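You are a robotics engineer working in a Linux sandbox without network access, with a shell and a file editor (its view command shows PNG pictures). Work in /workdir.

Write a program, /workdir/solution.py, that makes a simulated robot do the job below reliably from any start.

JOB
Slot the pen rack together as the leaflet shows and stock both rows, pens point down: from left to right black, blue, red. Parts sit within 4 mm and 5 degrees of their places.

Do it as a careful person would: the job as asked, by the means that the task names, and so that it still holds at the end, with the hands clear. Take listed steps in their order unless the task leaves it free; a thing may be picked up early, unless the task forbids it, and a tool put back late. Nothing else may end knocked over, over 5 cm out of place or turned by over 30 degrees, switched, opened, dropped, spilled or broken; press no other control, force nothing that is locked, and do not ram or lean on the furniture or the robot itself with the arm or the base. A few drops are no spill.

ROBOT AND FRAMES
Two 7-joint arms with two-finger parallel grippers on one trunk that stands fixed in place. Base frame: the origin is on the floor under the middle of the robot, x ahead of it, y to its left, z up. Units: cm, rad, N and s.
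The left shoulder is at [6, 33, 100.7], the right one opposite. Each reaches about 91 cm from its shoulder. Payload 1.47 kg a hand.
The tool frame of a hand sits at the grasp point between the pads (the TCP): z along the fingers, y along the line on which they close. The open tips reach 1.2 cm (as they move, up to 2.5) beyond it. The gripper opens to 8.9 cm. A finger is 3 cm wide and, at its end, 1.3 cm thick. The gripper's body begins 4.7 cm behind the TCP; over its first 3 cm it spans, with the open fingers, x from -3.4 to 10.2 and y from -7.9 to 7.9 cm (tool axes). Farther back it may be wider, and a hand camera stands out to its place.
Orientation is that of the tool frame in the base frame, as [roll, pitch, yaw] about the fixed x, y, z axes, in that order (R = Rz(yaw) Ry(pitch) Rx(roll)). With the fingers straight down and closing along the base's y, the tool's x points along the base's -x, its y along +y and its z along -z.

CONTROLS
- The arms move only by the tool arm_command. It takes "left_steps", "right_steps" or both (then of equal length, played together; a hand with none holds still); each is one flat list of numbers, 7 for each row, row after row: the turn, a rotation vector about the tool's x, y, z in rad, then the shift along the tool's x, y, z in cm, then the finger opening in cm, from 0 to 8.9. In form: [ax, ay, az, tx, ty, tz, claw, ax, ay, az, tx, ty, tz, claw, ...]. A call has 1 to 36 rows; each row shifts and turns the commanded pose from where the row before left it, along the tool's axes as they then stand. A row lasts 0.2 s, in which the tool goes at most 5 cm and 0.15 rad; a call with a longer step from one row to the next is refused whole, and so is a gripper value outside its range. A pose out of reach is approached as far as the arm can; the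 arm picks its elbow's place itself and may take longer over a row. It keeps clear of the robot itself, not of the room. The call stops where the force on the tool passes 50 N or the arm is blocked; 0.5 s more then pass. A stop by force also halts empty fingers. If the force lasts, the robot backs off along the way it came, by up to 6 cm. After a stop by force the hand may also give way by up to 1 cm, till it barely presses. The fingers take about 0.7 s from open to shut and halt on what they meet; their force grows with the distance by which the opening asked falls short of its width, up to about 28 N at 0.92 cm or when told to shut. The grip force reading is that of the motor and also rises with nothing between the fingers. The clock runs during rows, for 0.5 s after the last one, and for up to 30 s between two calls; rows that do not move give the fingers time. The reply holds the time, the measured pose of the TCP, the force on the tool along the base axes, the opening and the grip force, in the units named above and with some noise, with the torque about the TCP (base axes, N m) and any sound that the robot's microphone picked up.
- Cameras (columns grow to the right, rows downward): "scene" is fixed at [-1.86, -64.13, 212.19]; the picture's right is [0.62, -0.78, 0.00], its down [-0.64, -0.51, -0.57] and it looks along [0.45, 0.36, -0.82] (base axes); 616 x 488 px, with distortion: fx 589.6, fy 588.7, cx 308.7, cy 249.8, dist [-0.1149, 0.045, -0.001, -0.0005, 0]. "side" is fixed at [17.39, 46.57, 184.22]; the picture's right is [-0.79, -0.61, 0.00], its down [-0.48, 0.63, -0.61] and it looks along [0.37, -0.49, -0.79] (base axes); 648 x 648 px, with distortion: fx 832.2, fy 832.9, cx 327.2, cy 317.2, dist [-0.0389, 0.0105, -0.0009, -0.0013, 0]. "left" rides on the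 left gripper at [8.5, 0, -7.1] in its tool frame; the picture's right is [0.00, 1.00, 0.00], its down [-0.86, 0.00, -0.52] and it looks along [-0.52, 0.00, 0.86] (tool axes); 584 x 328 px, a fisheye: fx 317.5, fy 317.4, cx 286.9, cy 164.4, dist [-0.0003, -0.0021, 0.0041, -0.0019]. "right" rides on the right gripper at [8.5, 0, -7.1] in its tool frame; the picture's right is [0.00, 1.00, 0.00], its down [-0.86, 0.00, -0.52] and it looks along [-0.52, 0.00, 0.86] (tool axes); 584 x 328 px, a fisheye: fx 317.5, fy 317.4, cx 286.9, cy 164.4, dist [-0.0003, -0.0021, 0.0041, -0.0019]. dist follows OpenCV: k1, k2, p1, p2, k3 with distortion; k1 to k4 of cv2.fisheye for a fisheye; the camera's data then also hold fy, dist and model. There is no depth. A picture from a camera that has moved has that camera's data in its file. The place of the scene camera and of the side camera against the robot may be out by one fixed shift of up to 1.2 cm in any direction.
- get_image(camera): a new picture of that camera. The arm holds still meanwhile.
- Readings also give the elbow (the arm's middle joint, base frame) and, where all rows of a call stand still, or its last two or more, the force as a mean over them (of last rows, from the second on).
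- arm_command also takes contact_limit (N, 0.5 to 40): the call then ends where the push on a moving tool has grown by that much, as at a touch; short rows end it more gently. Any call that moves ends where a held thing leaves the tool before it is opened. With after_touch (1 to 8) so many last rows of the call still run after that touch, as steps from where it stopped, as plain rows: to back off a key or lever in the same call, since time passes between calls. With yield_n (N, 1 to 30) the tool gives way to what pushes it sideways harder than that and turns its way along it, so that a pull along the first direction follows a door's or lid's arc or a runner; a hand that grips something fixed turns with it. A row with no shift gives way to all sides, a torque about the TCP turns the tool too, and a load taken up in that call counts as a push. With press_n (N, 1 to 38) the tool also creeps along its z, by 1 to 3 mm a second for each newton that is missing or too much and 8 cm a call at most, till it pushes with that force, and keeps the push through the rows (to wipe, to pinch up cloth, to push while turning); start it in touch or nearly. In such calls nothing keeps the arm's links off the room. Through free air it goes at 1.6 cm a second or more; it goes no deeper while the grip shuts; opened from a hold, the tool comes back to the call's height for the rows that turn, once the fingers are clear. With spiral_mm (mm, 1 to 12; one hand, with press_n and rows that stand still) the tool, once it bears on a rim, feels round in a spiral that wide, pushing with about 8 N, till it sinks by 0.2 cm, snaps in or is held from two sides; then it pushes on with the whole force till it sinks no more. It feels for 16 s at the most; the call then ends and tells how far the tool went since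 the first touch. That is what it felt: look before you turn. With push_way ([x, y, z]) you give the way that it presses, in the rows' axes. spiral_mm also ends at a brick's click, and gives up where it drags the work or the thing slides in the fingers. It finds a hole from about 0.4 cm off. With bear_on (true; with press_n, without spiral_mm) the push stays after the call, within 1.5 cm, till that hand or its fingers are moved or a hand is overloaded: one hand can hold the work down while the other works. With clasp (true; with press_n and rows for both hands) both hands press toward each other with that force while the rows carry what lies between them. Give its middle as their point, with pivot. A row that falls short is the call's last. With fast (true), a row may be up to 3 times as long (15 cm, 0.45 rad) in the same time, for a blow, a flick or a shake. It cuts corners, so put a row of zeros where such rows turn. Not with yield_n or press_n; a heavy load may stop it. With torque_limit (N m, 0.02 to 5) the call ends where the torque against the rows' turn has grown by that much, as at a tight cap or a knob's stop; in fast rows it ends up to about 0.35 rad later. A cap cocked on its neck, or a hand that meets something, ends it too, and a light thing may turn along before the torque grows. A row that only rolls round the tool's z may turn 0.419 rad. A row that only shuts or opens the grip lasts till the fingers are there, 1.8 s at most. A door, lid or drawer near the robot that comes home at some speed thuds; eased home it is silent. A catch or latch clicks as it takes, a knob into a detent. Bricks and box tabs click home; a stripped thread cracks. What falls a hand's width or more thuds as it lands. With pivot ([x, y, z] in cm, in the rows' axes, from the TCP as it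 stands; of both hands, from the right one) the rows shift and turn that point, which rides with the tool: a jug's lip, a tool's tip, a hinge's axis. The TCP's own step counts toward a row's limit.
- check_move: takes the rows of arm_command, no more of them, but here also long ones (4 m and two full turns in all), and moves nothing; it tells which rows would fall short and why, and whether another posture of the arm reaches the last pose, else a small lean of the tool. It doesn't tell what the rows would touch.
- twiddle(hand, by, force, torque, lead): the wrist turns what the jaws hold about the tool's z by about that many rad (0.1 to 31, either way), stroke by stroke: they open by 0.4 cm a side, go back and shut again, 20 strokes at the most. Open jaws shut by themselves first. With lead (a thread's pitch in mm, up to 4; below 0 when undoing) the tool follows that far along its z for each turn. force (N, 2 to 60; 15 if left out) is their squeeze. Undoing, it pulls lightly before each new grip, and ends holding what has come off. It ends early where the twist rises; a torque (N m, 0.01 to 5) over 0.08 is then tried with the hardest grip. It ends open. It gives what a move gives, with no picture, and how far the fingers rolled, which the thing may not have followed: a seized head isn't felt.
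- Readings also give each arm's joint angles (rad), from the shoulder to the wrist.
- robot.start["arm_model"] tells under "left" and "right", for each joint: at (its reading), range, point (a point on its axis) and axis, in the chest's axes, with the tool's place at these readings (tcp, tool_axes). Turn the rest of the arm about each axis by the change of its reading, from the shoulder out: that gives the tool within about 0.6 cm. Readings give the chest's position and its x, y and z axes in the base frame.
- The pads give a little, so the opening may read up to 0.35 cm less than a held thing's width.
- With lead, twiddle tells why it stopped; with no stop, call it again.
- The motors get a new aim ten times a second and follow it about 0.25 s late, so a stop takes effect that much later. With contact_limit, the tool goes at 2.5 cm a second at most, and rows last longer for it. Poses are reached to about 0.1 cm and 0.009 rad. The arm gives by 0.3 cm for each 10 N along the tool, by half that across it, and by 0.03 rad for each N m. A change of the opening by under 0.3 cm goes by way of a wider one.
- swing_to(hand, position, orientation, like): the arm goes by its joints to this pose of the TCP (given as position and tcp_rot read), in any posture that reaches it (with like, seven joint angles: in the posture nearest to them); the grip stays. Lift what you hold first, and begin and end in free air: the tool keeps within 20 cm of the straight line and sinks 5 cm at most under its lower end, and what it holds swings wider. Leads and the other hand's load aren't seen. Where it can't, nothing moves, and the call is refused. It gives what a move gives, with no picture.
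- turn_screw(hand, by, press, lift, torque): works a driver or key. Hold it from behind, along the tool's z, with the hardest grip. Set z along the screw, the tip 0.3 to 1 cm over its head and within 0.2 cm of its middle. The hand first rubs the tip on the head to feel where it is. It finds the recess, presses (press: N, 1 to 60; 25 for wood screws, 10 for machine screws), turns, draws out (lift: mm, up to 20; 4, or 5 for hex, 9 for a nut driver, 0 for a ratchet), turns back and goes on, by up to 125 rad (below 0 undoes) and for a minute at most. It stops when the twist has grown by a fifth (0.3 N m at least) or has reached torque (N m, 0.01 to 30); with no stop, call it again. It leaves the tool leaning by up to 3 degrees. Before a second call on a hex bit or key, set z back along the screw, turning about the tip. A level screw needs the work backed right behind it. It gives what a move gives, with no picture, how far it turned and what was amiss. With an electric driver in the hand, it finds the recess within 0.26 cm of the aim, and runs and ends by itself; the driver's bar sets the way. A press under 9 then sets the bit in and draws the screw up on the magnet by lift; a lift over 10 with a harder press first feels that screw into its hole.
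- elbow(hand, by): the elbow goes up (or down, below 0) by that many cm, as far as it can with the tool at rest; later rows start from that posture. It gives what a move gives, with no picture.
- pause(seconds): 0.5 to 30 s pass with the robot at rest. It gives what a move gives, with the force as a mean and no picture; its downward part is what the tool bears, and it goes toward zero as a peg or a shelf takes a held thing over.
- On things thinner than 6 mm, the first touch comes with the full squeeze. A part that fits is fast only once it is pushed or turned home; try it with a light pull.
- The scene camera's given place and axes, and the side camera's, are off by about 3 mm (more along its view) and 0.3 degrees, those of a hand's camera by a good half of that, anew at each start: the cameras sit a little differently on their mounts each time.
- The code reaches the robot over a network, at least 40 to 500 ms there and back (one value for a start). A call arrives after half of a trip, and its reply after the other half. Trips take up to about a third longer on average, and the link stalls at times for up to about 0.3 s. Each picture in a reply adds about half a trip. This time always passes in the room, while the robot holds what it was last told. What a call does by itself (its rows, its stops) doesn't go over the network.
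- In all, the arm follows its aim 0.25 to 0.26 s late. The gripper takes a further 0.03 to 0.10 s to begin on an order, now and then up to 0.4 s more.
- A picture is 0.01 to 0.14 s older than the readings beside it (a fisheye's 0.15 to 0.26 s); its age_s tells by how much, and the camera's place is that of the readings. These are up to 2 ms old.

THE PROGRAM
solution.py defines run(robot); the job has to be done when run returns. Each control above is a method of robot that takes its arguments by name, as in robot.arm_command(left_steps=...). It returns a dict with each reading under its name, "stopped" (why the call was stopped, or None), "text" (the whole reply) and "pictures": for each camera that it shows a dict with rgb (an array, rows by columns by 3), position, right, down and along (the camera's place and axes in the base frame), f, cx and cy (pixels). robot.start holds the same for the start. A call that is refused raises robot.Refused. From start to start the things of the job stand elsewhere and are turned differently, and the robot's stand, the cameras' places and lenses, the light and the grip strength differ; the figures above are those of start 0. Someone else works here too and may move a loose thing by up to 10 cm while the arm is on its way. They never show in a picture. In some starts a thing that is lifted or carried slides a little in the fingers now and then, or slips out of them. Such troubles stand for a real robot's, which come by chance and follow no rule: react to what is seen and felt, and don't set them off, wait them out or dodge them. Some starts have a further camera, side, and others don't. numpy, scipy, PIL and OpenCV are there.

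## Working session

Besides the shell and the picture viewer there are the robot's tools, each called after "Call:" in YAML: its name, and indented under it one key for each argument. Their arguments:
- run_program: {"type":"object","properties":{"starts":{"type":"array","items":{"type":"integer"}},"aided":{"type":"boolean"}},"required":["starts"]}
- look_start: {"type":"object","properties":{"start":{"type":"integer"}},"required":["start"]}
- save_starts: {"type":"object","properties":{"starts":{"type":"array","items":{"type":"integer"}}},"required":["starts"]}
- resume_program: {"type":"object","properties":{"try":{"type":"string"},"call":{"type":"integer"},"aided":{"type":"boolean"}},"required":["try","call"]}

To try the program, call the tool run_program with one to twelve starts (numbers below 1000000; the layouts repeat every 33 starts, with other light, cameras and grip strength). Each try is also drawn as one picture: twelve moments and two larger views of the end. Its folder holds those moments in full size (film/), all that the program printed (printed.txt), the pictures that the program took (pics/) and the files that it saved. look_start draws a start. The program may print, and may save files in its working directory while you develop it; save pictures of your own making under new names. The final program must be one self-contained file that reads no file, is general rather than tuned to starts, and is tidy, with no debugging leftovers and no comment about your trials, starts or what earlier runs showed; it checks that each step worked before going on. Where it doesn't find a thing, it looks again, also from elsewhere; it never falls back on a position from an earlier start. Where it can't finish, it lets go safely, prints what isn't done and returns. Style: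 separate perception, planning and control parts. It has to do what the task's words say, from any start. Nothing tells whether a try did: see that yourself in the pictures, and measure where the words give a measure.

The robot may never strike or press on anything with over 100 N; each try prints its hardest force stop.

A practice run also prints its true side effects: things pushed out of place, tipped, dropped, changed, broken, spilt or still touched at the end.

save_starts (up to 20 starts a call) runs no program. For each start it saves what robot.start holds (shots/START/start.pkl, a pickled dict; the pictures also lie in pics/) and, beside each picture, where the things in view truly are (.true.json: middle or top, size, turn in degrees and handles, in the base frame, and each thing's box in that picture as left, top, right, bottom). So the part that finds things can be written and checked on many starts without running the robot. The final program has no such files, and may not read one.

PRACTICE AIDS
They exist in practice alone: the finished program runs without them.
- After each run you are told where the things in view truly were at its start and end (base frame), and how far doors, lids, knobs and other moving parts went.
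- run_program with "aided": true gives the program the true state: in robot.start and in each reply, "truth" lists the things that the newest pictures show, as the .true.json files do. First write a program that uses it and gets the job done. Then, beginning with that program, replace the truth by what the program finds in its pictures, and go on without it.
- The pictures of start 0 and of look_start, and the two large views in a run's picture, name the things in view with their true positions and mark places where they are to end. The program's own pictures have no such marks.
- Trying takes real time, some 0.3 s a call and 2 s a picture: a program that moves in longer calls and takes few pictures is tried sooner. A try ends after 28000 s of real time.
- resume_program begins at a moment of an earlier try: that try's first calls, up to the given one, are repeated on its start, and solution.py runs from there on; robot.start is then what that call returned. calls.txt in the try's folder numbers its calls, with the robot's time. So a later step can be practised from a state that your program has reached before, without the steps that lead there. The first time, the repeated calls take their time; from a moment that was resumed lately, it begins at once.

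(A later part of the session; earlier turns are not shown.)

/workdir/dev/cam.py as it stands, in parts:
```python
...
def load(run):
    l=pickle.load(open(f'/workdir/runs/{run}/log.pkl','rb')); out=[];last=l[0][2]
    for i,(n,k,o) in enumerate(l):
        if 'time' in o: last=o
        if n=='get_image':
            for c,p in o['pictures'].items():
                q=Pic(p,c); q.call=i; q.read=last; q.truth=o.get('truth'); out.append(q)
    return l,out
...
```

View /workdir/runs/033_start121/film.png

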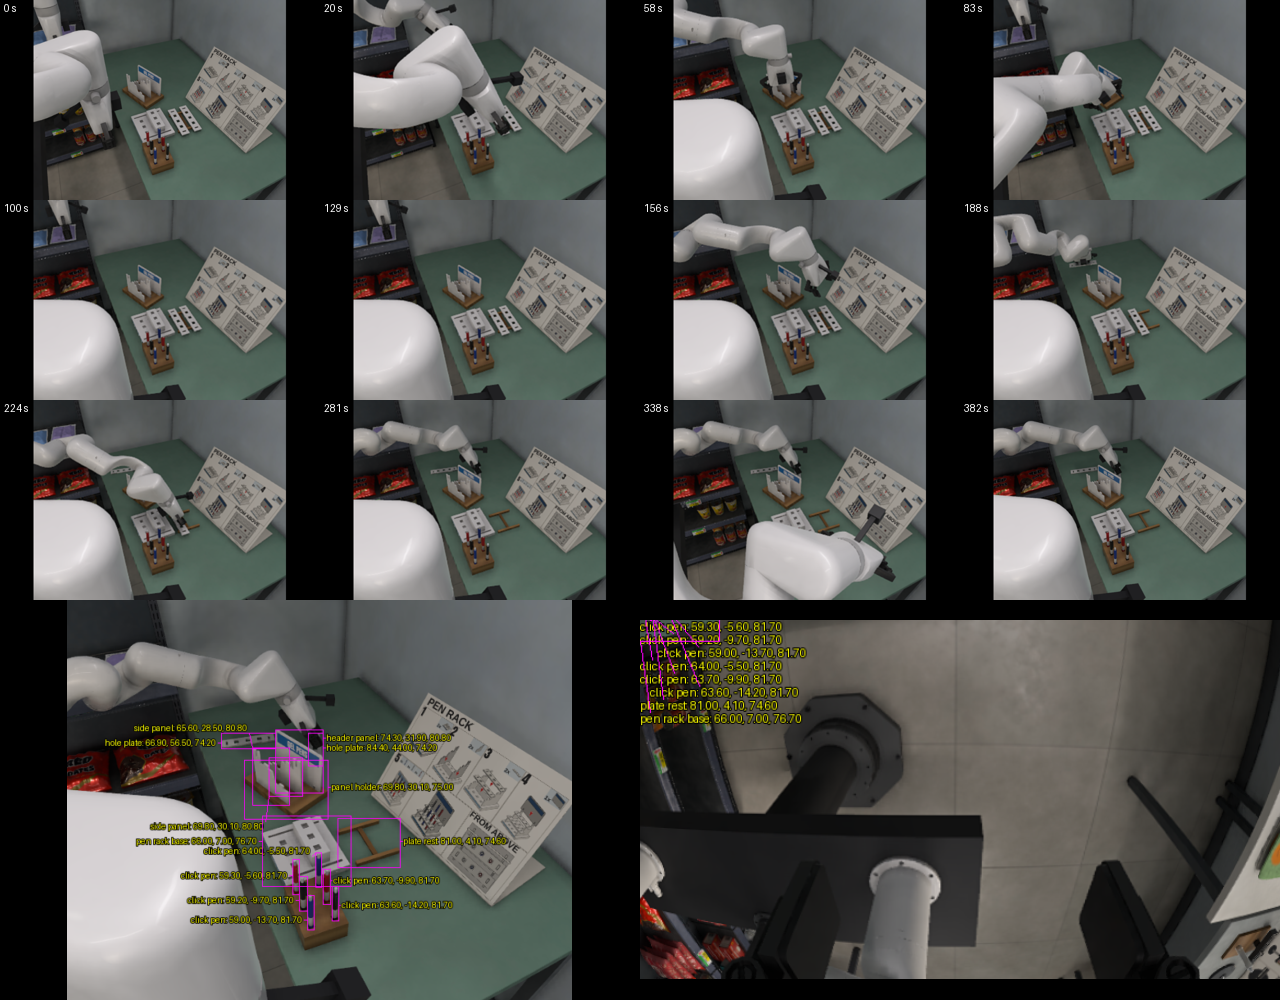

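```bash
cd /workdir && tail -75 runs/033_start121/notes.txt | cut -c1-230
```

```text
[136 308s] later [66.96 56.5  74.27 -0.01  0.01 80.2 ] 0.94
[138 319s] trim [ 0.06 -0.13  0.18] [0.03 0.23 0.11]
[138 319s] r travel 1 [  41.06  -42.13  111.18 -179.97    0.23    0.11] q [-0.75 -0.41  0.38  2.    0.15  1.54 -0.41]
[139 320s] swung [-0.26 -0.38  0.01  2.    0.    1.52 -0.26]
[139 320s] TROUBLE there is no free way for the arm
[143 328s] trim [0.07 0.06 0.07] [-0.02  0.02 -0.18]
[143 328s] r travel 1 [ 61.8  -21.36 109.23 179.98 -24.98  -0.17] q [-0.1  -0.02  0.34  1.85 -0.12  0.88  0.3 ]
[146 330s] trim [ 0.05 -0.01 -0.09] [ 0.1  -0.16 -0.05]
[146 330s] r travel 1 [  67.89  -33.5   108.56 -179.97  -48.19   24.92] q [-0.2   0.03  0.12  1.98  0.83  0.51 -1.11]
[147 330s] measure base [65.94  7.03 73.99 -0.05  0.01  0.02] d [-0.    0.04 -0.01  0.01  0.22  0.02] 613 656 0.93
[147 330s] measure panel holder [69.8  30.12 73.99  0.02  0.01 21.25] d [ 0.04  0.03 -0.    0.    0.    0.07] 229 268 0.84
[147 330s] measure pen block [61.43 -9.68 73.99 -0.01  0.01 -2.32] d [ 0.    0.04  0.02  0.02  0.08 -0.12] 606 796 0.76
[147 330s] measure hole plate [ 84.47  43.97  74.25   0.01   0.   -20.  ] d [-0.   -0.   -0.01  0.03  0.    0.02] 217 236 0.9
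[147 330s] measure hole plate [66.96 56.5  74.27  0.    0.   80.2 ] d [ 0.    0.    0.    0.01 -0.01 -0.  ] 0 0 0.0
[147 330s] measure side panel [ 69.77  30.13  74.59  -0.17   0.02 -68.87] d [-0.02 -0.03 -0.   -0.58  0.   -0.12] 54 62 0.81
[147 330s] measure header [74.01 31.86 74.6  -0.02  2.67 21.29] d [ 0.    0.   -0.    0.   -0.17  0.03] 55 55 0.92
[147 330s] measure side panel [ 65.59  28.49  74.59   0.57  -0.03 111.01] d [ 0.    0.   -0.   -0.12  0.    0.02] 37 42 0.79
[147 330s] measure pen [59.18 -5.27 74.49  0.38  0.18 -2.32] d [-0.04  0.03 -0.12 -0.17  0.04 -0.  ] 127 156 0.79
[147 330s] measure pen [59.04 -9.44 74.53  0.6   0.08 -2.32] d [ 0.02  0.04 -0.08  0.11 -0.2   0.  ] 124 150 0.8
[147 330s] measure pen [ 59.03 -13.49  74.54   1.17  -0.67  -2.33] d [-0.07  0.09 -0.02  0.56  0.29 -0.01] 52 78 0.63
[147 330s] measure pen [64.   -5.54 74.55  0.07  0.04 -2.32] d [-0.06 -0.01 -0.04 -0.06  0.24 -0.  ] 99 138 0.69
[147 330s] measure pen [63.75 -9.72 74.55  0.29  0.32 -2.32] d [ 0.01  0.02 -0.1  -0.09 -0.11  0.  ] 91 122 0.72
[147 330s] measure pen [ 63.66 -13.87  74.54   0.63  -0.1   -2.32] d [ 0.03  0.   -0.06  0.04 -0.19  0.  ] 50 64 0.72
[147 330s] later [ 84.47  43.97  74.25   0.01   0.   -20.  ] 0.98
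[147 330s] later [66.96 56.5  74.27 -0.01  0.01 80.2 ] 0.94
[149 341s] trim [-0.1  -0.14  0.05] [-0.09 -0.    0.4 ]
[149 341s] r travel 1 [ 40.9  -42.14 111.05 179.91   0.     0.4 ] q [-0.38 -0.39  0.1   2.01  0.04  1.52 -0.3 ]
[149 341s] TROUBLE there is no free way for the arm
[153 348s] trim [ 0.14 -0.09  0.1 ] [-0.19  0.19 -0.09]
[153 348s] r travel 1 [ 60.83 -18.49 109.3  179.79 -24.81   0.  ] q [-0.2  -0.02  0.5   1.85 -0.15  0.9   0.37]
[156 351s] trim [-0.04 -0.02  0.02] [ 0.25 -0.21  0.02]
[156 351s] r travel 1 [  66.69  -33.9   110.39 -179.79  -48.3    24.87] q [-0.25 -0.02  0.16  1.98  0.81  0.56 -1.09]
[157 351s] measure base [65.94  7.03 73.99 -0.05 -0.09  0.02] d [-0.   -0.01 -0.   -0.   -0.11 -0.  ] 617 646 0.95
[157 351s] measure panel holder [69.8  30.11 73.99  0.02  0.01 21.22] d [-0.01 -0.01  0.   -0.   -0.   -0.03] 294 343 0.84
[157 351s] measure pen block [61.42 -9.71 74.   -0.03  0.03 -2.34] d [-0.01 -0.04  0.01 -0.02  0.02 -0.02] 503 673 0.74
[157 351s] measure hole plate [ 84.47  43.97  74.26   0.03   0.01 -20.  ] d [ 0.    0.    0.01  0.01  0.   -0.  ] 229 261 0.86
[157 351s] measure hole plate [66.96 56.5  74.27  0.    0.   80.2 ] d [ 0.    0.    0.    0.01 -0.01 -0.  ] 0 0 0.0
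[157 351s] measure side panel [ 69.77  30.07  74.58  -0.16   0.04 -69.03] d [ 0.05 -0.01 -0.01  0.01  0.02 -0.13] 90 106 0.81
[157 351s] measure header [73.98 31.84 74.6  -0.02  2.88 21.24] d [-0.03 -0.   -0.   -0.    0.21 -0.02] 69 71 0.91
[157 351s] measure side panel [ 65.59  28.5   74.59   0.08  -0.01 111.12] d [ 0.02 -0.01  0.   -0.49  0.01  0.14] 49 55 0.82
[157 351s] measure pen [59.17 -5.31 74.57  0.53  0.24 -2.34] d [ 0.   -0.    0.07  0.17  0.03  0.  ] 124 154 0.78
[157 351s] measure pen [59.04 -9.49 74.61  0.64  0.15 -2.34] d [ 0.01 -0.02  0.07  0.07  0.04 -0.  ] 89 124 0.69
[157 351s] measure pen [ 58.75 -13.71  74.57   0.35   0.47  -2.34] d [-0.26 -0.19  0.02 -0.8   1.12 -0.01] 32 40 0.71
[157 351s] measure pen [64.   -5.56 74.57  0.11  0.04 -2.34] d [ 0.    0.02  0.01  0.06 -0.03  0.  ] 87 125 0.67
[157 351s] measure pen [63.79 -9.72 74.62  0.61  0.15 -2.34] d [ 0.04  0.05  0.06  0.34 -0.19  0.  ] 58 87 0.63
[157 351s] measure pen [ 63.59 -13.92  74.6    0.61   0.3   -2.34] d [-0.07 -0.02  0.06  0.    0.38 -0.  ] 43 62 0.64
[157 351s] later [ 84.47  43.97  74.26   0.03   0.01 -20.  ] 0.98
[157 351s] later [66.96 56.5  74.27 -0.01  0.01 80.2 ] 0.94
[159 361s] trim [-0.02  0.04 -0.09] [-0.09 -0.06 -0.  ]
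[159 361s] r travel 1 [ 40.98 -41.96 110.91 179.91  -0.06   0.  ] q [-0.5  -0.4   0.2   2.01  0.07  1.51 -0.33]
[159 361s] TROUBLE there is no free way for the arm
[163 368s] trim [-0.03  0.02  0.  ] [ 0.08  0.31 -0.08]
[163 368s] r travel 1 [  60.18  -21.67  110.76 -179.91  -24.69   -0.11] q [-0.36 -0.08  0.57  1.87 -0.06  0.92  0.25]
[166 371s] trim [ 0.07  0.01 -0.18] [-0.16 -0.16  0.26]
[166 371s] r travel 1 [ 65.42 -32.55 110.31 179.68 -48.07  25.5 ] q [-0.3  -0.07  0.23  2.04  0.81  0.54 -1.08]
[167 371s] measure base [65.96  7.01 74.06 -0.05 -0.11  0.11] d [ 0.02 -0.02  0.07 -0.   -0.01  0.09] 624 658 0.94
[167 371s] measure panel holder [69.82 30.13 74.    0.   -0.   21.19] d [ 0.03  0.02  0.01 -0.02 -0.01 -0.03] 302 359 0.83
[167 371s] measure pen block [61.45 -9.68 74.    0.   -0.   -2.63] d [ 0.02  0.04 -0.    0.03 -0.03 -0.29] 569 738 0.77
[167 371s] measure hole plate [ 84.48  43.97  74.26  -0.03   0.01 -19.91] d [ 0.   -0.    0.   -0.05  0.    0.1 ] 213 248 0.84
[167 371s] measure hole plate [66.96 56.5  74.27  0.    0.   80.2 ] d [ 0.    0.    0.    0.01 -0.01 -0.  ] 0 0 0.0
[167 371s] measure side panel [ 69.79  30.15  74.6   -0.46  -0.   -69.17] d [-0.06  0.02  0.01 -0.32 -0.02 -0.1 ] 88 110 0.77
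[167 371s] measure header [73.99 31.91 74.61 -0.05  3.48 21.11] d [-0.    0.05  0.   -0.01  0.6  -0.1 ] 77 78 0.93
[167 371s] measure side panel [ 65.61  28.53  74.6   -0.04   0.01 110.94] d [ 0.   -0.01  0.   -0.11  0.   -0.15] 55 60 0.85
[167 371s] measure pen [59.24 -5.31 74.67  0.73  0.18 -2.63] d [ 0.02 -0.05  0.1   0.17 -0.03  0.  ] 115 148 0.75
[167 371s] measure pen [59.15 -9.47 74.69  0.8  -0.18 -2.63] d [ 0.08 -0.03  0.08  0.12 -0.3   0.  ] 103 136 0.73
[167 371s] measure pen [ 58.79 -13.73  74.59   0.26   0.42  -2.63] d [ 0.03 -0.08  0.03 -0.12 -0.02 -0.  ] 29 33 0.76
[167 371s] measure pen [64.02 -5.53 74.61  0.33  0.05 -2.63] d [-0.02  0.    0.04  0.2   0.04 -0.  ] 99 136 0.7
[167 371s] measure pen [63.77 -9.73 74.67  0.61  0.23 -2.63] d [-0.04 -0.04  0.05 -0.03  0.11 -0.  ] 71 108 0.63
[167 371s] measure pen [ 63.61 -13.96  74.67   0.34   0.31  -2.63] d [ 0.02 -0.07  0.07 -0.31  0.04 -0.  ] 52 81 0.6
[167 371s] later [ 84.48  43.97  74.26  -0.03   0.01 -19.91] 0.98
[167 371s] later [66.96 56.5  74.27 -0.01  0.01 80.2 ] 0.94
[169 382s] trim [0.   0.12 0.05] [-0.03  0.   -0.06]
[169 382s] r travel 1 [ 41.   -41.88 111.05 179.97   0.    -0.06] q [-0.61 -0.41  0.28  2.01  0.11  1.52 -0.36]
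[169 382s] TROUBLE there is no free way for the arm
[169 382s] cpu 138 rss 338
```

```bash
cd /workdir && grep -n -B14 -A14 TROUBLE runs/033_start120/notes.txt | cut -c1-260
```

```text
664-[482 841s] pick pen left 0.64 [ -1.     0.    10.24 180.   -50.     0.  ] 1.1 True None
665-[485 850s] trim [ 0.08 -0.04 -0.07] [0.01 0.18 0.06]
666-[485 850s] l travel 2 [  65.16  -20.61   90.93 -164.44  -29.39  -78.09] q [ 0.28  1.05  0.81  1.09 -0.86  0.71 -0.19]
667-[486 850s] measure pen block [ 70.87 -25.06  74.     0.01  -0.01  -3.27] d [-0.02  0.01  0.    0.02  0.    0.15] 174 186 0.91
668-[486 850s] measure pen [ 68.52 -24.89  74.55   0.14  -0.39  -3.27] d [ 0.09  0.09 -0.05  0.02 -0.38  0.  ] 73 78 0.88
669-[489 853s] trim [ 0.02  0.01 -0.09] [ 0.11  0.15 -0.06]
670-[489 853s] l travel 1 [  67.98  -24.02   90.69 -179.51  -49.9   -63.71] q [ 0.23  1.24  0.93  1.01 -0.77  0.39 -0.2 ]
671-[490 853s] measure pen block [ 70.85 -25.06  74.     0.01  -0.01  -3.24] d [-0.02 -0.    0.    0.    0.    0.03] 236 254 0.91
672-[490 853s] measure pen [ 68.52 -24.9   74.58   0.07  -0.49  -3.24] d [ 0.03 -0.01  0.03 -0.07 -0.11  0.  ] 83 94 0.84
673-[491 854s] trim [ 0.02 -0.04  0.08] [-0.03 -0.22 -0.1 ]
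674-[492 858s] l arm_c {'contact_limit': 3.0} [ 67.91 -23.99  84.77] F [-0.3  0.   0.9] gap 2.03 
675-[492 858s] at [-0.07  0.05 -0.02  0.04  0.13  0.2 ] False
676-[493 859s] gripped 1.09 [0.  0.1 0.4] [-0.07  0.01 -0.1   0.38  0.24 -0.13]
677-[496 868s] l arm_c {} [62.12  1.12 96.5 ] F [ 1.  -0.3  0.1] gap 1.04 the left forearm leant on something, up to 50 N | hardest press of base, trunk or arm so far: 46 N | stops so far: 1 | stopped in row 20 (left hand): the arm was blocked (forearm on some
678:[496 868s] TROUBLE the left arm stopped in row 20 (left hand): the arm was blocked (forearm on something outside); the commanded pose is now the measured one
679-[499 871s] r arm_c {} [ 61.65 -19.96 110.11] F [-0.8  0.3 -0.6] gap 2.17 the left forearm leant on something, up to 11 N | hardest press of base, trunk or arm so far: 46 N | stops so far: 1
680-[499 871s] trim [-0.04 -0.18 -0.05] [ 0.19  0.02 -0.03]
681-[499 871s] r travel 1 [  61.65  -19.96  110.11 -179.79  -24.98   -0.11] q [-0.06 -0.01  0.32  1.82 -0.13  0.91  0.33]
682-[500 872s] r arm_c {} [ 61.64 -20.01 110.13] F [-0.2 -0.4  0.9] gap 8.85 the left forearm leant on something, up to 9 N | hardest press of base, trunk or arm so far: 46 N | stops so far: 1
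683-[503 874s] r arm_c {} [ 65.44 -32.46 110.47] F [-0.5  0.4  0.4] gap 8.85 the left forearm leant on something, up to 12 N | hardest press of base, trunk or arm so far: 46 N | stops so far: 1
684-[503 874s] trim [0.   0.2  0.06] [ 0.28 -0.01 -0.31]
685-[503 874s] r travel 1 [  65.44  -32.46  110.47 -179.62  -48.13   24.41] q [-0.08 -0.07  0.02  2.04  0.78  0.53 -1.04]
686-[504 874s] measure base [65.97 -2.99 74.    0.01  0.02 -0.07] d [ 0.02 -0.03  0.    0.01  0.04  0.1 ] 1193 1459 0.81
687-[504 874s] measure panel holder [ 66.63  23.3   74.01   0.07   0.03 -37.  ] d [0.01 0.02 0.02 0.08 0.05 0.08] 129 162 0.77
688-[504 874s] measure pen block [ 70.93 -25.05  73.97   0.02  -0.    -3.3 ] d [ 0.07  0.01 -0.03  0.01  0.01 -0.06] 193 258 0.73
689-[506 878s] r arm_c {} [ 40.89 -42.04 111.12] F [0.3 0.6 0.1] gap 8.85 the left forearm leant on something, up to 13 N | hardest press of base, trunk or arm so far: 46 N | stops so far: 1
690-[506 878s] trim [-0.11 -0.04  0.12] [-0.21 -0.11  0.11]
691-[506 878s] r travel 1 [ 40.89 -42.04 111.12 179.79  -0.11   0.11] q [-0.31 -0.39  0.05  2.01  0.01  1.52 -0.27]
692-[508 880s] l arm_c {} [61.32  1.1  94.68] F [ 0.1  0.6 -0.3] gap 1.04 the left forearm leant on something, up to 9 N | hardest press of base, trunk or arm so far: 46 N | stops so far: 1
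--
734-[529 914s] measure side panel [66.02  3.6  74.62 -0.33  0.11  0.13] d [ 0.05 -0.03 -0.01 -0.27  0.03 -0.25] 41 67 0.57
735-[529 914s] measure side panel [65.98 -9.6  74.55 -0.04  0.27 -0.13] d [ 0.08  0.02 -0.02  0.25  0.17 -0.04] 99 118 0.8
736-[529 914s] measure pen [62.13  0.72 75.14  4.02  1.37 -0.04] d [-0.14 -0.04  0.06  2.88  1.04 -0.03] 86 124 0.67
737-[529 914s] HOME black pen of the front row True [0.14 0.14 0.11] [4.03 1.37 0.  ]
738-[529 914s] AUDIT
739-[531 924s] r arm_c {} [ 41.09 -41.87 111.2 ] F [ 0.5 -0.1 -0.6] gap 8.85 hardest press of base, trunk or arm so far: 46 N | stops so far: 1
740-[531 924s] trim [0.09 0.13 0.2 ] [-0.21  0.11  0.  ]
741-[531 924s] r travel 2 [ 41.09 -41.87 111.2  179.79   0.11   0.  ] q [-0.74 -0.41  0.38  2.    0.14  1.54 -0.4 ]
742-[532 925s] r swing {} [ 40.97 -41.96 110.97] F [0.1 0.6 1.1] gap 8.85 hardest press of base, trunk or arm so far: 46 N | stops so far: 1
743-[532 925s] swung [-0.24 -0.38 -0.01  2.01 -0.    1.51 -0.25]
744-[534 932s] l arm_c {} [59.26  0.41 95.55] F [0.8 0.2 0.1] gap 2.11 hardest press of base, trunk or arm so far: 46 N | stops so far: 1
745-[534 932s] trim [-0.02 -0.05 -0.02] [ 0.3  -0.17 -0.09]
746-[534 932s] l travel 2 [  59.26    0.41   95.55 -151.32  -10.37 -100.73] q [-0.53  0.56  1.21  1.94 -0.97  0.62 -0.52]
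747-[537 940s] l arm_c {} [65.37  7.61 96.94] F [ 0.7 -0.5  0.6] gap 2.11 the left forearm leant on something, up to 243 N | hardest press of base, trunk or arm so far: 46 N | stops so far: 2 | stopped in row 14 (left hand): the arm was blocked; the commanded 
748:[537 940s] TROUBLE the left arm stopped in row 14 (left hand): the arm was blocked; the commanded pose is now the measured one
749-[539 943s] l arm_c {} [ 61.    18.9  109.79] F [-0.5 -1.1  0.6] gap 2.11 the left forearm leant on something, up to 95 N | hardest press of base, trunk or arm so far: 46 N | stops so far: 2
750-[539 943s] trim [-0.66 -0.74  0.06] [ 3.48 -3.88 -0.37]
751-[539 943s] l travel 1 [  61.     18.9   109.79 -176.01  -28.82   -2.18] q [-1.59  0.12  1.97  1.89 -0.43  0.88  0.53]
752-[540 945s] l arm_c {} [ 61.    18.91 109.8 ] F [ 0.1 -0.6 -0.4] gap 8.87 hardest press of base, trunk or arm so far: 46 N | stops so far: 2
753-[543 947s] l arm_c {} [ 65.    33.23 110.33] F [-0.3  0.   0. ] gap 8.87 hardest press of base, trunk or arm so far: 46 N | stops so far: 2
754-[543 947s] trim [-0.21 -0.42  0.41] [ 1.14 -1.2  -0.08]
755-[543 947s] l travel 1 [  65.     33.23  110.33 -177.67  -48.59  -26.81] q [-1.66  0.71  1.78  2.08 -0.7   0.47 -0.06]
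756-[546 950s] r arm_c {} [ 61.73 -20.42 108.46] F [-0.5 -0.3  0.2] gap 8.85 hardest press of base, trunk or arm so far: 46 N | stops so far: 2
757-[546 950s] trim [-0.   0.3  0.2] [ 0.19 -0.21  0.09]
758-[546 950s] r travel 1 [  61.73  -20.42  108.46 -179.79  -25.21    0.  ] q [-0.07 -0.01  0.33  1.87 -0.13  0.86  0.32]
759-[549 952s] r arm_c {} [ 67.93 -31.82 109.77] F [-0.5  0.   0.1] gap 8.85 hardest press of base, trunk or arm so far: 46 N | stops so far: 2
760-[549 952s] trim [-0.02 -0.17 -0.06] [-0.1   0.07  0.14]
761-[549 952s] r travel 1 [ 67.93 -31.82 109.77 179.91 -47.9   25.21] q [-0.17  0.02  0.13  1.96  0.77  0.52 -1.03]
762-[550 952s] measure base [65.96 -3.04 74.   -0.02  0.02  0.05] d [ 0.02 -0.02 -0.03  0.    0.02  0.14] 1971 2589 0.76
```

```bash
cd /workdir && cat src/40_body.py src/45_plan.py
```

```text
# ======================================================================
# Planning: the robot's own body
# ======================================================================

UPPER_ARM, FOREARM, FOREARM_KINK = 29.77, 35.12, math.radians(12.75)
WRIST_BACK, WRIST_ASIDE = 24.7, 7.6          # from the TCP back along the tool, then aside to the wrist
CAMERA = pose(Rotation.from_matrix([[0, -0.8563, -0.5165], [1, 0, 0], [0, -0.5165, 0.8563]]).as_matrix(), (8.5, 0, -7.1))
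WIDE_OPEN, FINGER = 8.9, 1.21                # widest opening, thickness of a fingertip


def fingertip(gap):
    """How far the tips reach beyond the TCP at an opening."""
    return float(np.interp(gap, [0, 2, 4.5, 6.5, WIDE_OPEN], [2.44, 2.5, 2.34, 1.98, 1.24]))


def finger_boxes(gap):
    """Both fingers: tip, shank and knuckle."""
    tip, face = fingertip(gap), gap / 2
    knuckle = np.interp(gap, [0.5, 2.4, 6.0, WIDE_OPEN], [-1.1, -1.4, -2.2, -3.4])
    steps = ((FINGER, tip - 1.0, tip), (1.6, knuckle, tip - 1.0), (min(4.1, 8.0 - face), -11.0, knuckle))
    return Boxes.spanning(*[(-1.5, 1.5, side * face, side * (face + thickness), back, front)
                            for thickness, back, front in steps for side in (1, -1)])


PALM = Boxes.spanning((-3.7, 3.7, -5.2, 5.2, -15, -4.7),         # housing
                      (3.7, 11.1, -1.4, 1.4, -16, -6.3),         # camera on its stalk
                      (-6.6, -3.7, -2.0, 2.0, -14.5, -7.7),      # motor
                      (-4.4, 4.4, -4.4, 4.4, -30, -15))          # last link


class Posture:
    """How an arm stands for each of a stack of tool poses, with its elbow turned toward a direction."""

    def __init__(self, shoulder, poses, toward=Z):
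        axis = poses[:, :3, 2]
        corner = poses[:, :3, 3] - WRIST_BACK * axis
        forearm = unit(corner - shoulder)
        for _ in range(7):
            aside = unit(forearm - dot(forearm, axis) * axis)
            wrist = corner - WRIST_ASIDE * aside
            span = np.linalg.norm(wrist - shoulder, axis=1, keepdims=True)
            out = (wrist - shoulder) / span
            up = unit(toward - dot(out, toward) * out)
            drop = np.arccos(np.clip((FOREARM ** 2 + span ** 2 - UPPER_ARM ** 2) / (2 * FOREARM * span), -1, 1))
            cosine, sine = np.cos(drop + FOREARM_KINK), np.sin(drop + FOREARM_KINK)
            forearm, above = cosine * out - sine * up, sine * out + cosine * up
        bend = unit(axis - dot(axis, forearm) * forearm)
        elbow = wrist - FOREARM * (np.cos(drop) * out - np.sin(drop) * up)
        self.spare = UPPER_ARM + FOREARM - span[:, 0]
        self.twist = np.arctan2(dot(np.cross(-above, bend), forearm), dot(-above, bend))[:, 0]
        self.flex = np.arccos(np.clip(dot(forearm, axis), -1, 1))[:, 0]
        self.roll = np.arctan2(dot(aside, poses[:, :3, 1]), dot(aside, poses[:, :3, 0]))[:, 0]
        self.frames = np.stack([frames_from(aside, axis, (corner + wrist) / 2),         # the wrist, and its taper toward the hand
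                                frames_from(0.8 * aside + 0.6 * axis, 0.8 * axis - 0.6 * aside, wrist + 0.6 * aside + 5.8 * axis),
                                frames_from(above, forearm, wrist - 16 * forearm),
                                frames_from(np.cross(out, up), unit(elbow - shoulder), (shoulder + 2 * elbow) / 3)], 1)
        self.halves = np.array([(8.0, 6.0, 4.8), (5.0, 4.8, 2.3), (5.5, 6.0, 20.0), (6.5, 6.5, 15.0)])
        radius = dot(elbow - shoulder, up)       # the arm may swing its elbow outward of where it is expected
        self.swung = frames_from(up, out, elbow - 0.3 * radius * up + (0.7 * radius + 6) * np.sign(shoulder[1]) * np.cross(up, out))

    @property
    def ease(self):
        """Up to 0.6 for a posture that is neither stretched nor twisted."""
        return (0.2 * np.minimum(self.spare, 3) - 0.3 * np.maximum(1.3 - self.spare, 0) - 0.1 * abs(self.roll)
                - np.maximum(0.7 - self.flex, 0))

    def feasible(self, spare=0.6):
        """Within reach, and with the wrist's joints well inside their ranges."""
        return ((self.spare > spare) & (self.spare < 40) & (self.flex > 0.3) & (self.flex < 2.6)
                & (abs(self.twist) < 2.0) & (abs(self.roll) < 2.75))


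class Body:
    """One arm with its hand and whatever the hand carries, as boxes."""

    def __init__(self, shoulder, gap, load=None, margin=0.0):
        self.shoulder = shoulder
        self.hand = Boxes.joined([finger_boxes(gap).grown(margin), PALM.grown(0.3)] + ([] if load is None else [load]))

    def boxes(self, tool, elbow):
        posture = Posture(self.shoulder, tool[None], elbow - self.shoulder)
        return Boxes.joined([self.hand.placed(tool), Boxes(posture.frames[0], posture.halves)])

    def rooms(self, poses, obstacles):
        """The room around each of the body's boxes at each pose, and the postures."""
        posture = Posture(self.shoulder, poses)
        frames = np.concatenate([poses[:, None] @ self.hand.frames, posture.frames, posture.swung[:, None]], 1)
        return obstacles.gaps(frames, np.vstack([self.hand.halves, posture.halves + 0.7, (10, 7, 8)])), posture

    def assess(self, poses, obstacles, spare=0.6):
        """The room around the body at each pose, -inf where the arm cannot go, and the postures."""
        poses = np.reshape(poses, (-1, 4, 4))
        posture, room = Posture(self.shoulder, poses), np.full(len(poses), -np.inf)
        fine = posture.feasible(spare)
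        room[fine] = self.rooms(poses[fine], obstacles)[0].min(1)
        return room, posture


# ======================================================================
# Planning: routes and viewpoints
# ======================================================================

SLIDE = 1.8                                  # how far a carried thing may slide down in the fingers unnoticed


def landmarks(body, start, goal):
    """The ends of a way, and tool poses through which it might lead."""
    nodes = [start, goal]
    for end in (start, goal):
        inward = unit((body.shoulder - end[:3, 3]) * [1, 1, 0])
        for up, back in itertools.product((3, 7, 12, 18), (0, 4, 10)):
            nodes.append(moved(end, up * Z + back * inward))
        for way, far in itertools.product((-end[:3, 2], inward, np.sign(body.shoulder[1]) * Y), (5, 12)):
            nodes.append(moved(end, far * way))
        for height, back, swivel in itertools.product((97, 106), (0, 8), (-110, -55, 0, 55, 110)):
            place = end[:3, 3] + back * inward
            lean = spin(np.cross(Z, inward), 15)
            nodes.append(shift(place[0], place[1], height) @ lean @ hand_pose((0, 0, 0), heading(-inward) + swivel))
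    for share, height in itertools.product((0.3, 0.5, 0.7), (95, 100, 106)):
        for end in (start, goal, line(start, goal, 1e3, 90)[1]):
            nodes.append(moved(end, np.append((start * (1 - share) + goal * share)[:2, 3], height) - end[:3, 3]))
    return np.array(nodes)


class Router:
    """Finds the corner poses of a way from a start to a goal."""

    def __init__(self, body, start, goal, obstacles):
        self.body, self.ends, self.obstacles = body, np.array([start, goal]), obstacles
        self.end_rooms, posture = body.rooms(self.ends, obstacles)
        self.cramped = not posture.feasible(0.1)[0]

    def room_on(self, a, b):
        """The least room on a straight leg; near the ends of the way, each box may be as tight as it is there."""
        poses = line(a, b, 1.0, 4.0)
        rooms, posture = self.body.rooms(poses, self.obstacles)
        away = np.linalg.norm(poses[:, :3, 3] - self.ends[:, None, :3, 3], axis=2)
        if not (posture.feasible(0.1) | (self.cramped & (away[0] < 3))).all():
            return -np.inf
        allowed = (self.end_rooms[:, None] - 0.1 + 0.2 * np.maximum(away - 3, 0)[..., None]).min(0)
        return rooms[rooms < allowed].min(initial=np.inf)

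    def search(self, margins, area=None):
        """A short way with the first margin of room that can be had, and that margin. The area is a set of points to stay among."""
        nodes = landmarks(self.body, *self.ends)
        if area is not None:
            spots = np.vstack([area, self.ends[:, :3, 3]])[:, :2]
            nodes = nodes[((nodes[:, :2, 3] > spots.min(0) - 4.1) & (nodes[:, :2, 3] < spots.max(0) + 4.1)).all(1)]
        rooms, posture = self.body.assess(nodes, self.obstacles, 0.1)
        angles = angles_between(nodes, nodes)
        lengths = np.hypot(np.linalg.norm(nodes[:, None, :3, 3] - nodes[:, :3, 3], axis=2), 0.3 * angles) + 6
        direct = (angles < 150) & (abs(posture.roll - posture.roll[:, None]) < 2.6)      # not round the wrist's end stop
        room_on = functools.cache(lambda a, b: self.room_on(nodes[a], nodes[b]))
        for margin in margins if rooms[1] > -0.7 else ():
            usable = (rooms >= min(margin, max(0.0, rooms[:2].min()))) | (np.arange(len(nodes)) < 2)
            costs = np.where(usable & usable[:, None] & direct, lengths, 0)
            for _ in range(1200):
                before, path = dijkstra(costs, indices=0, return_predecessors=True)[1], [1]
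                while before[path[0]] >= 0:
                    path.insert(0, before[path[0]])
                if path[0] != 0:
                    break
                blocked = next((leg for leg in sorted(map(sorted, zip(path, path[1:]))) if room_on(*leg) < margin), None)
                if blocked is None:
                    return list(nodes[path[1:]]), margin
                costs[blocked, blocked[::-1]] = 0
        raise Blocked("there is no free way for the arm")

    def improve(self, corners, margin, risk):
        """Shift corners at random, keeping each change that leaves the way free and lowers the risk summed along it."""
        def price(*poses):
            legs = [(np.linspace(a[:3, 3], b[:3, 3], 5), gap_between(a, b)) for a, b in zip(poses, poses[1:])]
            return sum(risk(points).mean() * math.hypot(distance, 0.3 * angle) for points, (distance, angle) in legs)

        path = [self.ends[0]] + corners
        for spread in np.linspace(4.0, 0.8, 240) if len(path) > 2 else ():
            index = RANDOM.integers(1, len(path) - 1)
            before, old, after = path[index - 1:index + 2]
            between = line(before, after, 1e3, 15)
            new = pose(RANDOM.choice([old, RANDOM.choice(between)])[:3, :3], old[:3, 3] + spread * RANDOM.normal(size=3))
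            if price(before, new, after) < price(before, old, after) and self.room_on(before, new) >= margin <= self.room_on(new, after):
                path[index] = new
        return path[1:]


def view_information(view, thing, others, with_mount):
    """What a picture from a view tells about the thing's pose, and about the camera's mount."""
    outline = Outline(view, thing.shape, thing.frame, others, stride=3)
    world, _, slopes = outline.linearise(thing.frame)
    rows = np.hstack([twist_slopes(world, slopes, thing.doubt[1])] + [-twist_slopes(world, slopes, view.pose)] * with_mount)
    return 3 * rows.T @ (rows * outline.weight[:, None])


def plan_viewpoints(body, camera, tool, targets, views, obstacles, with_mount, lowest):
    """Tool poses, best first, from which a hand's camera adds most to what the views tell about the targets.

    The targets map each thing to the boxes that may hide it.
    """
    centre, size = np.mean([thing.boxes.frames[:, :3, 3].mean(0) for thing in targets], 0), 6000
    outward = unit(RANDOM.normal(size=(size, 3)))
    outward[:, 2] = 0.25 + abs(outward[:, 2])
    eyes = centre + unit(outward) * (15 + np.minimum(RANDOM.exponential(10, (size, 1)), 35))
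    along = unit(unit(centre - eyes) + 0.13 * RANDOM.normal(size=(size, 3)))
    tools = frames_from(unit(np.cross(along, RANDOM.normal(size=(size, 3)))), along, eyes) @ inverse(CAMERA)
    posture = Posture(body.shoulder, tools)
    easy = posture.feasible(2.0) & (abs(posture.roll) < 2.3) & (abs(posture.twist) < 1.5)
    tools = tools[easy & (tools[:, 2, 2] < -0.3) & (tools[:, 2, 3] > lowest)][:1200]
    tools = tools[body.assess(tools, obstacles)[0] > 2.0][:130]
    doubts = np.array([gap_between(tool, option) @ np.array([0.01, 0.004]) for option in tools])
    for thing, others in targets.items():
        known = np.diag(np.concatenate([thing.doubt[0]] + [MOUNT_SPREAD] * with_mount) ** -2.0)
        known = known + sum(view_information(view, thing, others, with_mount) for view in views)
        floor = np.diag(np.tile(np.repeat([0.012, 0.0008], 3), 1 + with_mount) ** 2)      # no picture does better
        for index, option in enumerate(tools):
            gain = view_information(View(camera, option @ CAMERA, body.hand.placed(option)), thing, others, with_mount)
            doubts[index] += np.linalg.slogdet(np.linalg.inv(known + gain) + floor)[1] * (1 + (thing.grasp is not None))
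    return tools[np.argsort(doubts)]
```

View /workdir/runs/033_start120/film.png

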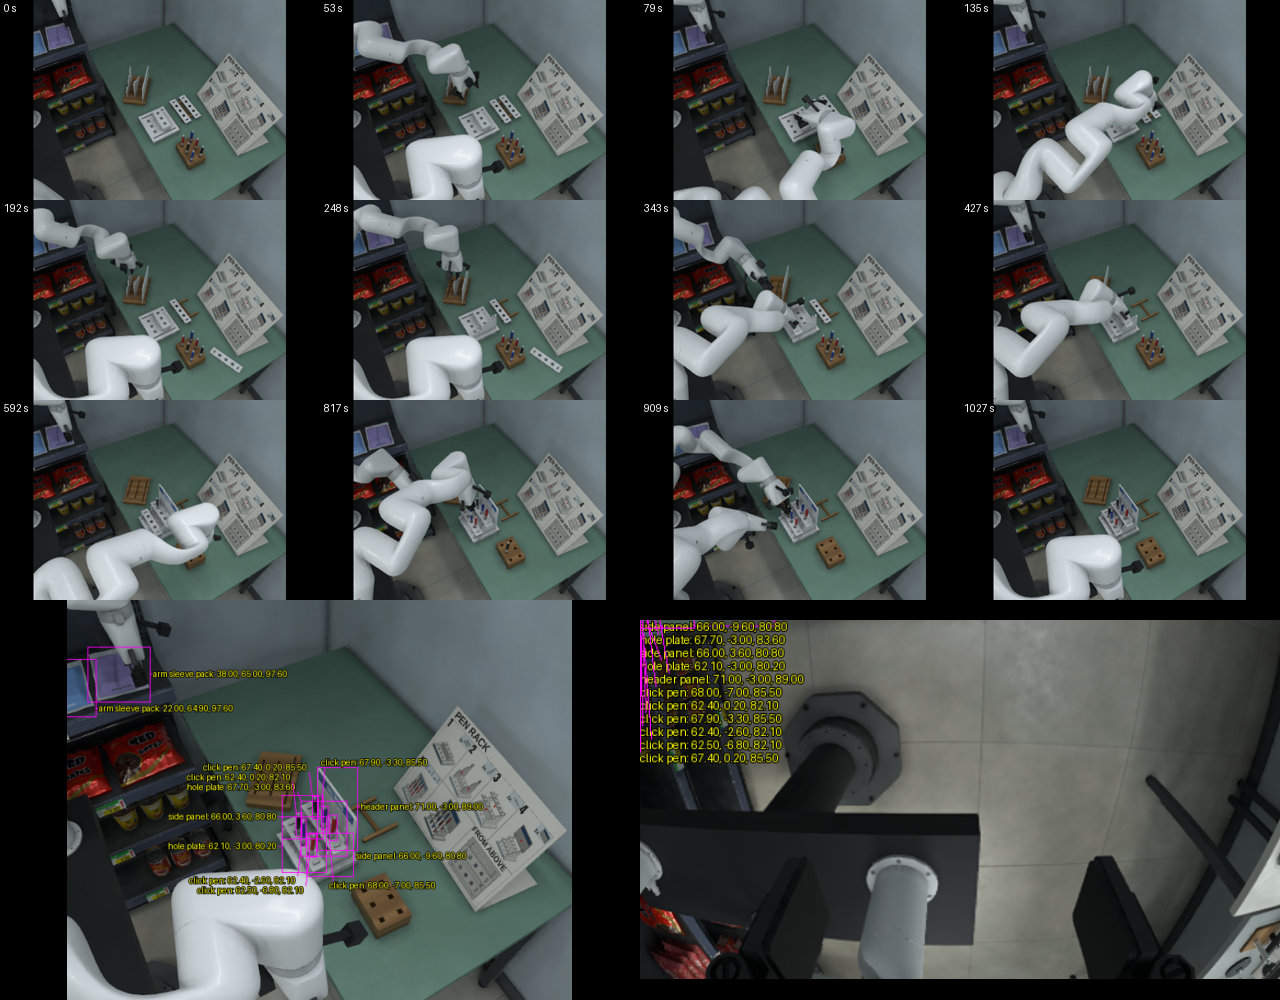

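```bash
cd /workdir && cat > /tmp/a.py <<'E'
import pickle,sys,numpy as np
np.set_printoptions(precision=2,suppress=True,linewidth=200)
L=pickle.load(open('runs/033_start120/log.pkl','rb'))
for i in range(455,560):
    n,k,o=L[i]
    if 'left_elbow' in o and n!='get_image' and ('left_steps' in k or k.get('hand')=='left'):
        print(i,n,len(k.get('left_steps',[]))//7,np.array(o['left_position']),np.degrees(o['left_tcp_rot']).round(),'elbow',np.array(o['left_elbow']),'q',np.array(o['left_joint angles']),(o['stopped'] or '')[:50])
print(L[537][2]['text'])
print(L[496][2]['text'])
print(L[0][2]['arm_model']['left'])
E
python3 /tmp/a.py; grep -il "leant on" runs/*/notes.txt
```

```text
461 arm_command 13 [63.89 10.42 86.29] [120. -33.  -6.] elbow [ 26.65  33.22 122.36] q [-0.08  0.59  0.19  1.85  1.4   0.99 -1.4 ] 
467 arm_command 36 [43.9   8.88 96.11] [-142.   31.  179.] elbow [ -1.47  30.36 129.34] q [-0.03 -0.41  0.51  2.63  1.49  0.55  2.22] 
484 arm_command 36 [ 65.17 -20.61  90.93] [-164.  -29.  -78.] elbow [ 31.37  22.14 112.11] q [ 0.28  1.05  0.81  1.09 -0.86  0.71 -0.19] 
485 arm_command 1 [ 65.16 -20.61  90.93] [-164.  -29.  -78.] elbow [ 31.37  22.14 112.11] q [ 0.28  1.05  0.81  1.09 -0.86  0.71 -0.19] 
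487 arm_command 1 [ 65.16 -20.61  90.93] [-164.  -29.  -78.] elbow [ 31.37  22.14 112.11] q [ 0.28  1.05  0.81  1.09 -0.86  0.71 -0.19] 
489 arm_command 6 [ 67.98 -24.02  90.69] [-180.  -50.  -64.] elbow [ 33.12  22.54 107.19] q [ 0.23  1.24  0.93  1.01 -0.77  0.39 -0.2 ] 
491 arm_command 3 [ 67.95 -24.07  90.89] [-179.  -50.  -64.] elbow [ 33.08  22.27 107.06] q [ 0.23  1.24  0.92  1.02 -0.77  0.38 -0.2 ] 
492 arm_command 14 [ 67.91 -23.99  84.77] [-179.  -50.  -64.] elbow [ 33.16  21.55 104.26] q [ 0.25  1.33  0.88  1.   -0.78  0.29 -0.21] 
493 arm_command 1 [ 67.92 -23.92  84.82] [-179.  -50.  -64.] elbow [ 33.41  21.71 104.59] q [ 0.25  1.33  0.86  1.01 -0.79  0.28 -0.2 ] 
494 arm_command 15 [ 67.86 -23.96  93.34] [-179.  -50.  -64.] elbow [ 33.18  22.37 108.2 ] q [ 0.22  1.2   0.95  1.03 -0.79  0.41 -0.16] 
496 arm_command 21 [62.12  1.12 96.5 ] [-178.  -50.  -92.] elbow [ 30.67  47.11 109.78] q [-0.71  1.24  1.5   1.7  -0.6   0.81 -0.93] stopped in row 20 (left hand): the arm was blocked
508 arm_command 5 [61.32  1.1  94.68] [-179.  -50.  -77.] elbow [ 28.47  47.93 113.22] q [-0.78  1.09  1.4   1.94 -0.68  0.44 -0.63] 
513 arm_command 7 [61.66  1.39 91.93] [180. -50. -75.] elbow [ 29.11  47.48 112.31] q [-0.76  1.12  1.34  1.94 -0.69  0.41 -0.64] 
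519 arm_command 4 [61.67  1.42 90.99] [-180.  -50.  -76.] elbow [ 29.23  47.79 112.09] q [-0.75  1.13  1.32  1.94 -0.7   0.38 -0.65] 
520 arm_command 3 [61.72  1.73 91.  ] [180. -50. -75.] elbow [ 28.99  48.14 111.87] q [-0.76  1.14  1.33  1.94 -0.7   0.39 -0.65] 
521 arm_command 3 [61.72  1.72 91.01] [180. -50. -75.] elbow [ 28.99  48.14 111.87] q [-0.76  1.14  1.33  1.94 -0.7   0.39 -0.65] 
522 arm_command 10 [61.62  1.84 88.65] [180. -50. -75.] elbow [ 29.6   47.85 110.85] q [-0.74  1.16  1.28  1.95 -0.72  0.35 -0.67] 
523 arm_command 10 [61.91  1.6  85.61] [179. -49. -74.] elbow [ 30.58  47.1  109.95] q [-0.7   1.19  1.22  1.92 -0.73  0.33 -0.68] 
524 arm_command 9 [62.09  1.71 85.26] [180. -49. -75.] elbow [ 30.24  47.01 110.19] q [-0.69  1.19  1.21  1.92 -0.73  0.32 -0.68] 
525 arm_command 1 [62.18  1.72 85.3 ] [180. -49. -75.] elbow [ 30.35  47.17 109.94] q [-0.69  1.19  1.21  1.92 -0.74  0.31 -0.68] 
526 arm_command 7 [62.02  1.58 85.62] [179. -50. -74.] elbow [ 30.16  47.02 109.93] q [-0.7   1.19  1.22  1.92 -0.73  0.33 -0.68] 
527 arm_command 6 [61.94  1.43 89.58] [179. -50. -74.] elbow [ 29.68  47.35 111.19] q [-0.73  1.15  1.3   1.92 -0.71  0.39 -0.65] 
534 arm_command 11 [59.26  0.41 95.55] [-151.  -10. -101.] elbow [ 23.31  37.47 124.55] q [-0.53  0.56  1.21  1.94 -0.97  0.62 -0.52] 
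537 arm_command 14 [65.37  7.61 96.94] [149. -54. -45.] elbow [ 27.89  51.23 109.32] q [-0.88  1.25  1.47  1.79 -0.39  0.63 -0.72] stopped in row 14 (left hand): the arm was blocked
539 arm_command 13 [ 61.    18.9  109.79] [-176.  -29.   -2.] elbow [ 10.97  34.66 130.15] q [-1.59  0.12  1.97  1.89 -0.43  0.88  0.53] 
540 arm_command 1 [ 61.    18.91 109.8 ] [-176.  -29.   -2.] elbow [ 10.97  34.66 130.15] q [-1.59  0.12  1.97  1.89 -0.43  0.88  0.53] 
543 arm_command 7 [ 65.    33.23 110.33] [-178.  -49.  -27.] elbow [  9.64  51.67 123.76] q [-1.66  0.71  1.78  2.08 -0.7   0.47 -0.06] 
554 arm_command 14 [61.75 -5.92 92.79] [-158.  -28.    9.] elbow [ 19.06   9.62 114.26] q [-1.94 -0.97  2.37  1.04  0.01  1.29  0.94] 
557 arm_command 36 [55.77 -6.21 91.2 ] [127.  27. 131.] elbow [ 11.43  13.81 122.69] q [-1.7  -0.59  2.5   1.78 -0.93  0.81 -2.17] 
time: 940.0
left_position: [65.37, 7.61, 96.94]
left_tcp_rot: [2.595, -0.948, -0.787]
left_contact_force: [0.7, -0.5, 0.6]
left_mean force: [-0.08, -0.2, -0.05]
left_moment: [0.0, 0.04, -0.02]
left_finger_gap: 2.11
left_finger_force: 0.1
left_joint angles: [-0.878, 1.253, 1.471, 1.791, -0.391, 0.632, -0.724]
left_elbow: [27.89, 51.23, 109.32]
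right_position: [40.95, -42.27, 110.93]
right_tcp_rot: [-3.136, -0.002, 0.003]
right_contact_force: [0.8, 0.0, 0.0]
right_mean force: [0.16, -0.21, 0.1]
right_moment: [-0.01, -0.01, 0.01]
right_finger_gap: 8.85
right_finger_force: 0.1
right_joint angles: [-0.243, -0.382, -0.009, 2.009, 0.0, 1.515, -0.253]
right_elbow: [-0.08, -31.45, 129.67]
left joints allow a turn about the tool's z of: [2.793, -4.538]
the left forearm leant on something, up to 243 N
chest position: [-0.08, -0.22, 100.7]
chest axes: [[1.0, 0.0002, 0.0009], [-0.0002, 1.0, 0.0024], [-0.0009, -0.0024, 1.0]]
hardest press of base, trunk or arm so far: 46 N
stops so far: 2
stopped in row 14 (left hand): the arm was blocked; the commanded pose is now the measured one
time: 868.5
left_position: [62.12, 1.12, 96.5]
left_tcp_rot: [-3.113, -0.871, -1.607]
left_contact_force: [1.0, -0.3, 0.1]
left_moment: [0.04, -0.01, -0.03]
left_finger_gap: 1.04
left_finger_force: 28.0
left_joint angles: [-0.707, 1.237, 1.503, 1.7, -0.597, 0.805, -0.927]
left_elbow: [30.67, 47.11, 109.78]
right_position: [41.0, -41.99, 111.01]
right_tcp_rot: [-3.138, 0.0, 0.0]
right_contact_force: [-0.2, 0.6, 0.0]
right_moment: [0.01, 0.03, 0.02]
right_finger_gap: 2.17
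right_finger_force: 0.1
right_joint angles: [-0.23, -0.382, -0.019, 2.009, -0.003, 1.517, -0.248]
right_elbow: [0.09, -31.7, 129.76]
left joints allow a turn about the tool's z of: [2.443, -4.712]
the left forearm leant on something, up to 50 N
chest position: [-0.01, 0.0, 100.7]
chest axes: [[1.0, 0.0001, 0.0001], [-0.0001, 1.0, 0.0001], [-0.0001, -0.0001, 1.0]]
hardest press of base, trunk or arm so far: 46 N
stops so far: 1
stopped in row 20 (left hand): the arm was blocked (forearm on something outside); the commanded pose is now the measured one
{'at': [-0.4852, 0.1309, -0.26442, 1.68442, 0.03491, 1.33099, 2.38587], 'range': [[-3.05433, 3.05433], [-2.02458, 2.05949], [-3.05433, 3.05433], [-0.05236, 3.15905], [-3.05433, 3.05433], [-1.65806, 3.10669], [-3.05433, 3.05433]], 'point': [[6.0, 33.0, 0.0], [6.0, 33.0, 0.0], [9.38, 34.78, 29.05], [13.19, 38.34, 28.39], [38.92, 62.22, 27.78], [38.92, 62.22, 27.78], [44.45, 67.43, 18.08]], 'axis': [[0.0, 0.0, -1.0], [-0.4664, 0.8846, 0.0], [-0.1154, -0.0608, -0.9915], [-0.6794, 0.733, 0.0341], [-0.7069, -0.6662, 0.2376], [-0.6858, 0.7278, 0.0001], [0.0001, -0.0001, 1.0]], 'slides': [False, False, False, False, False, False, False], 'tcp': [44.45, 67.44, 3.1], 'tool_axes': [[-1.0, -0.0001, 0.0001], [-0.0001, 1.0, 0.0001], [-0.0001, 0.0001, -1.0]]}
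runs/017_start4/notes.txt
runs/026_start55/notes.txt
runs/033_start120/notes.txt
```

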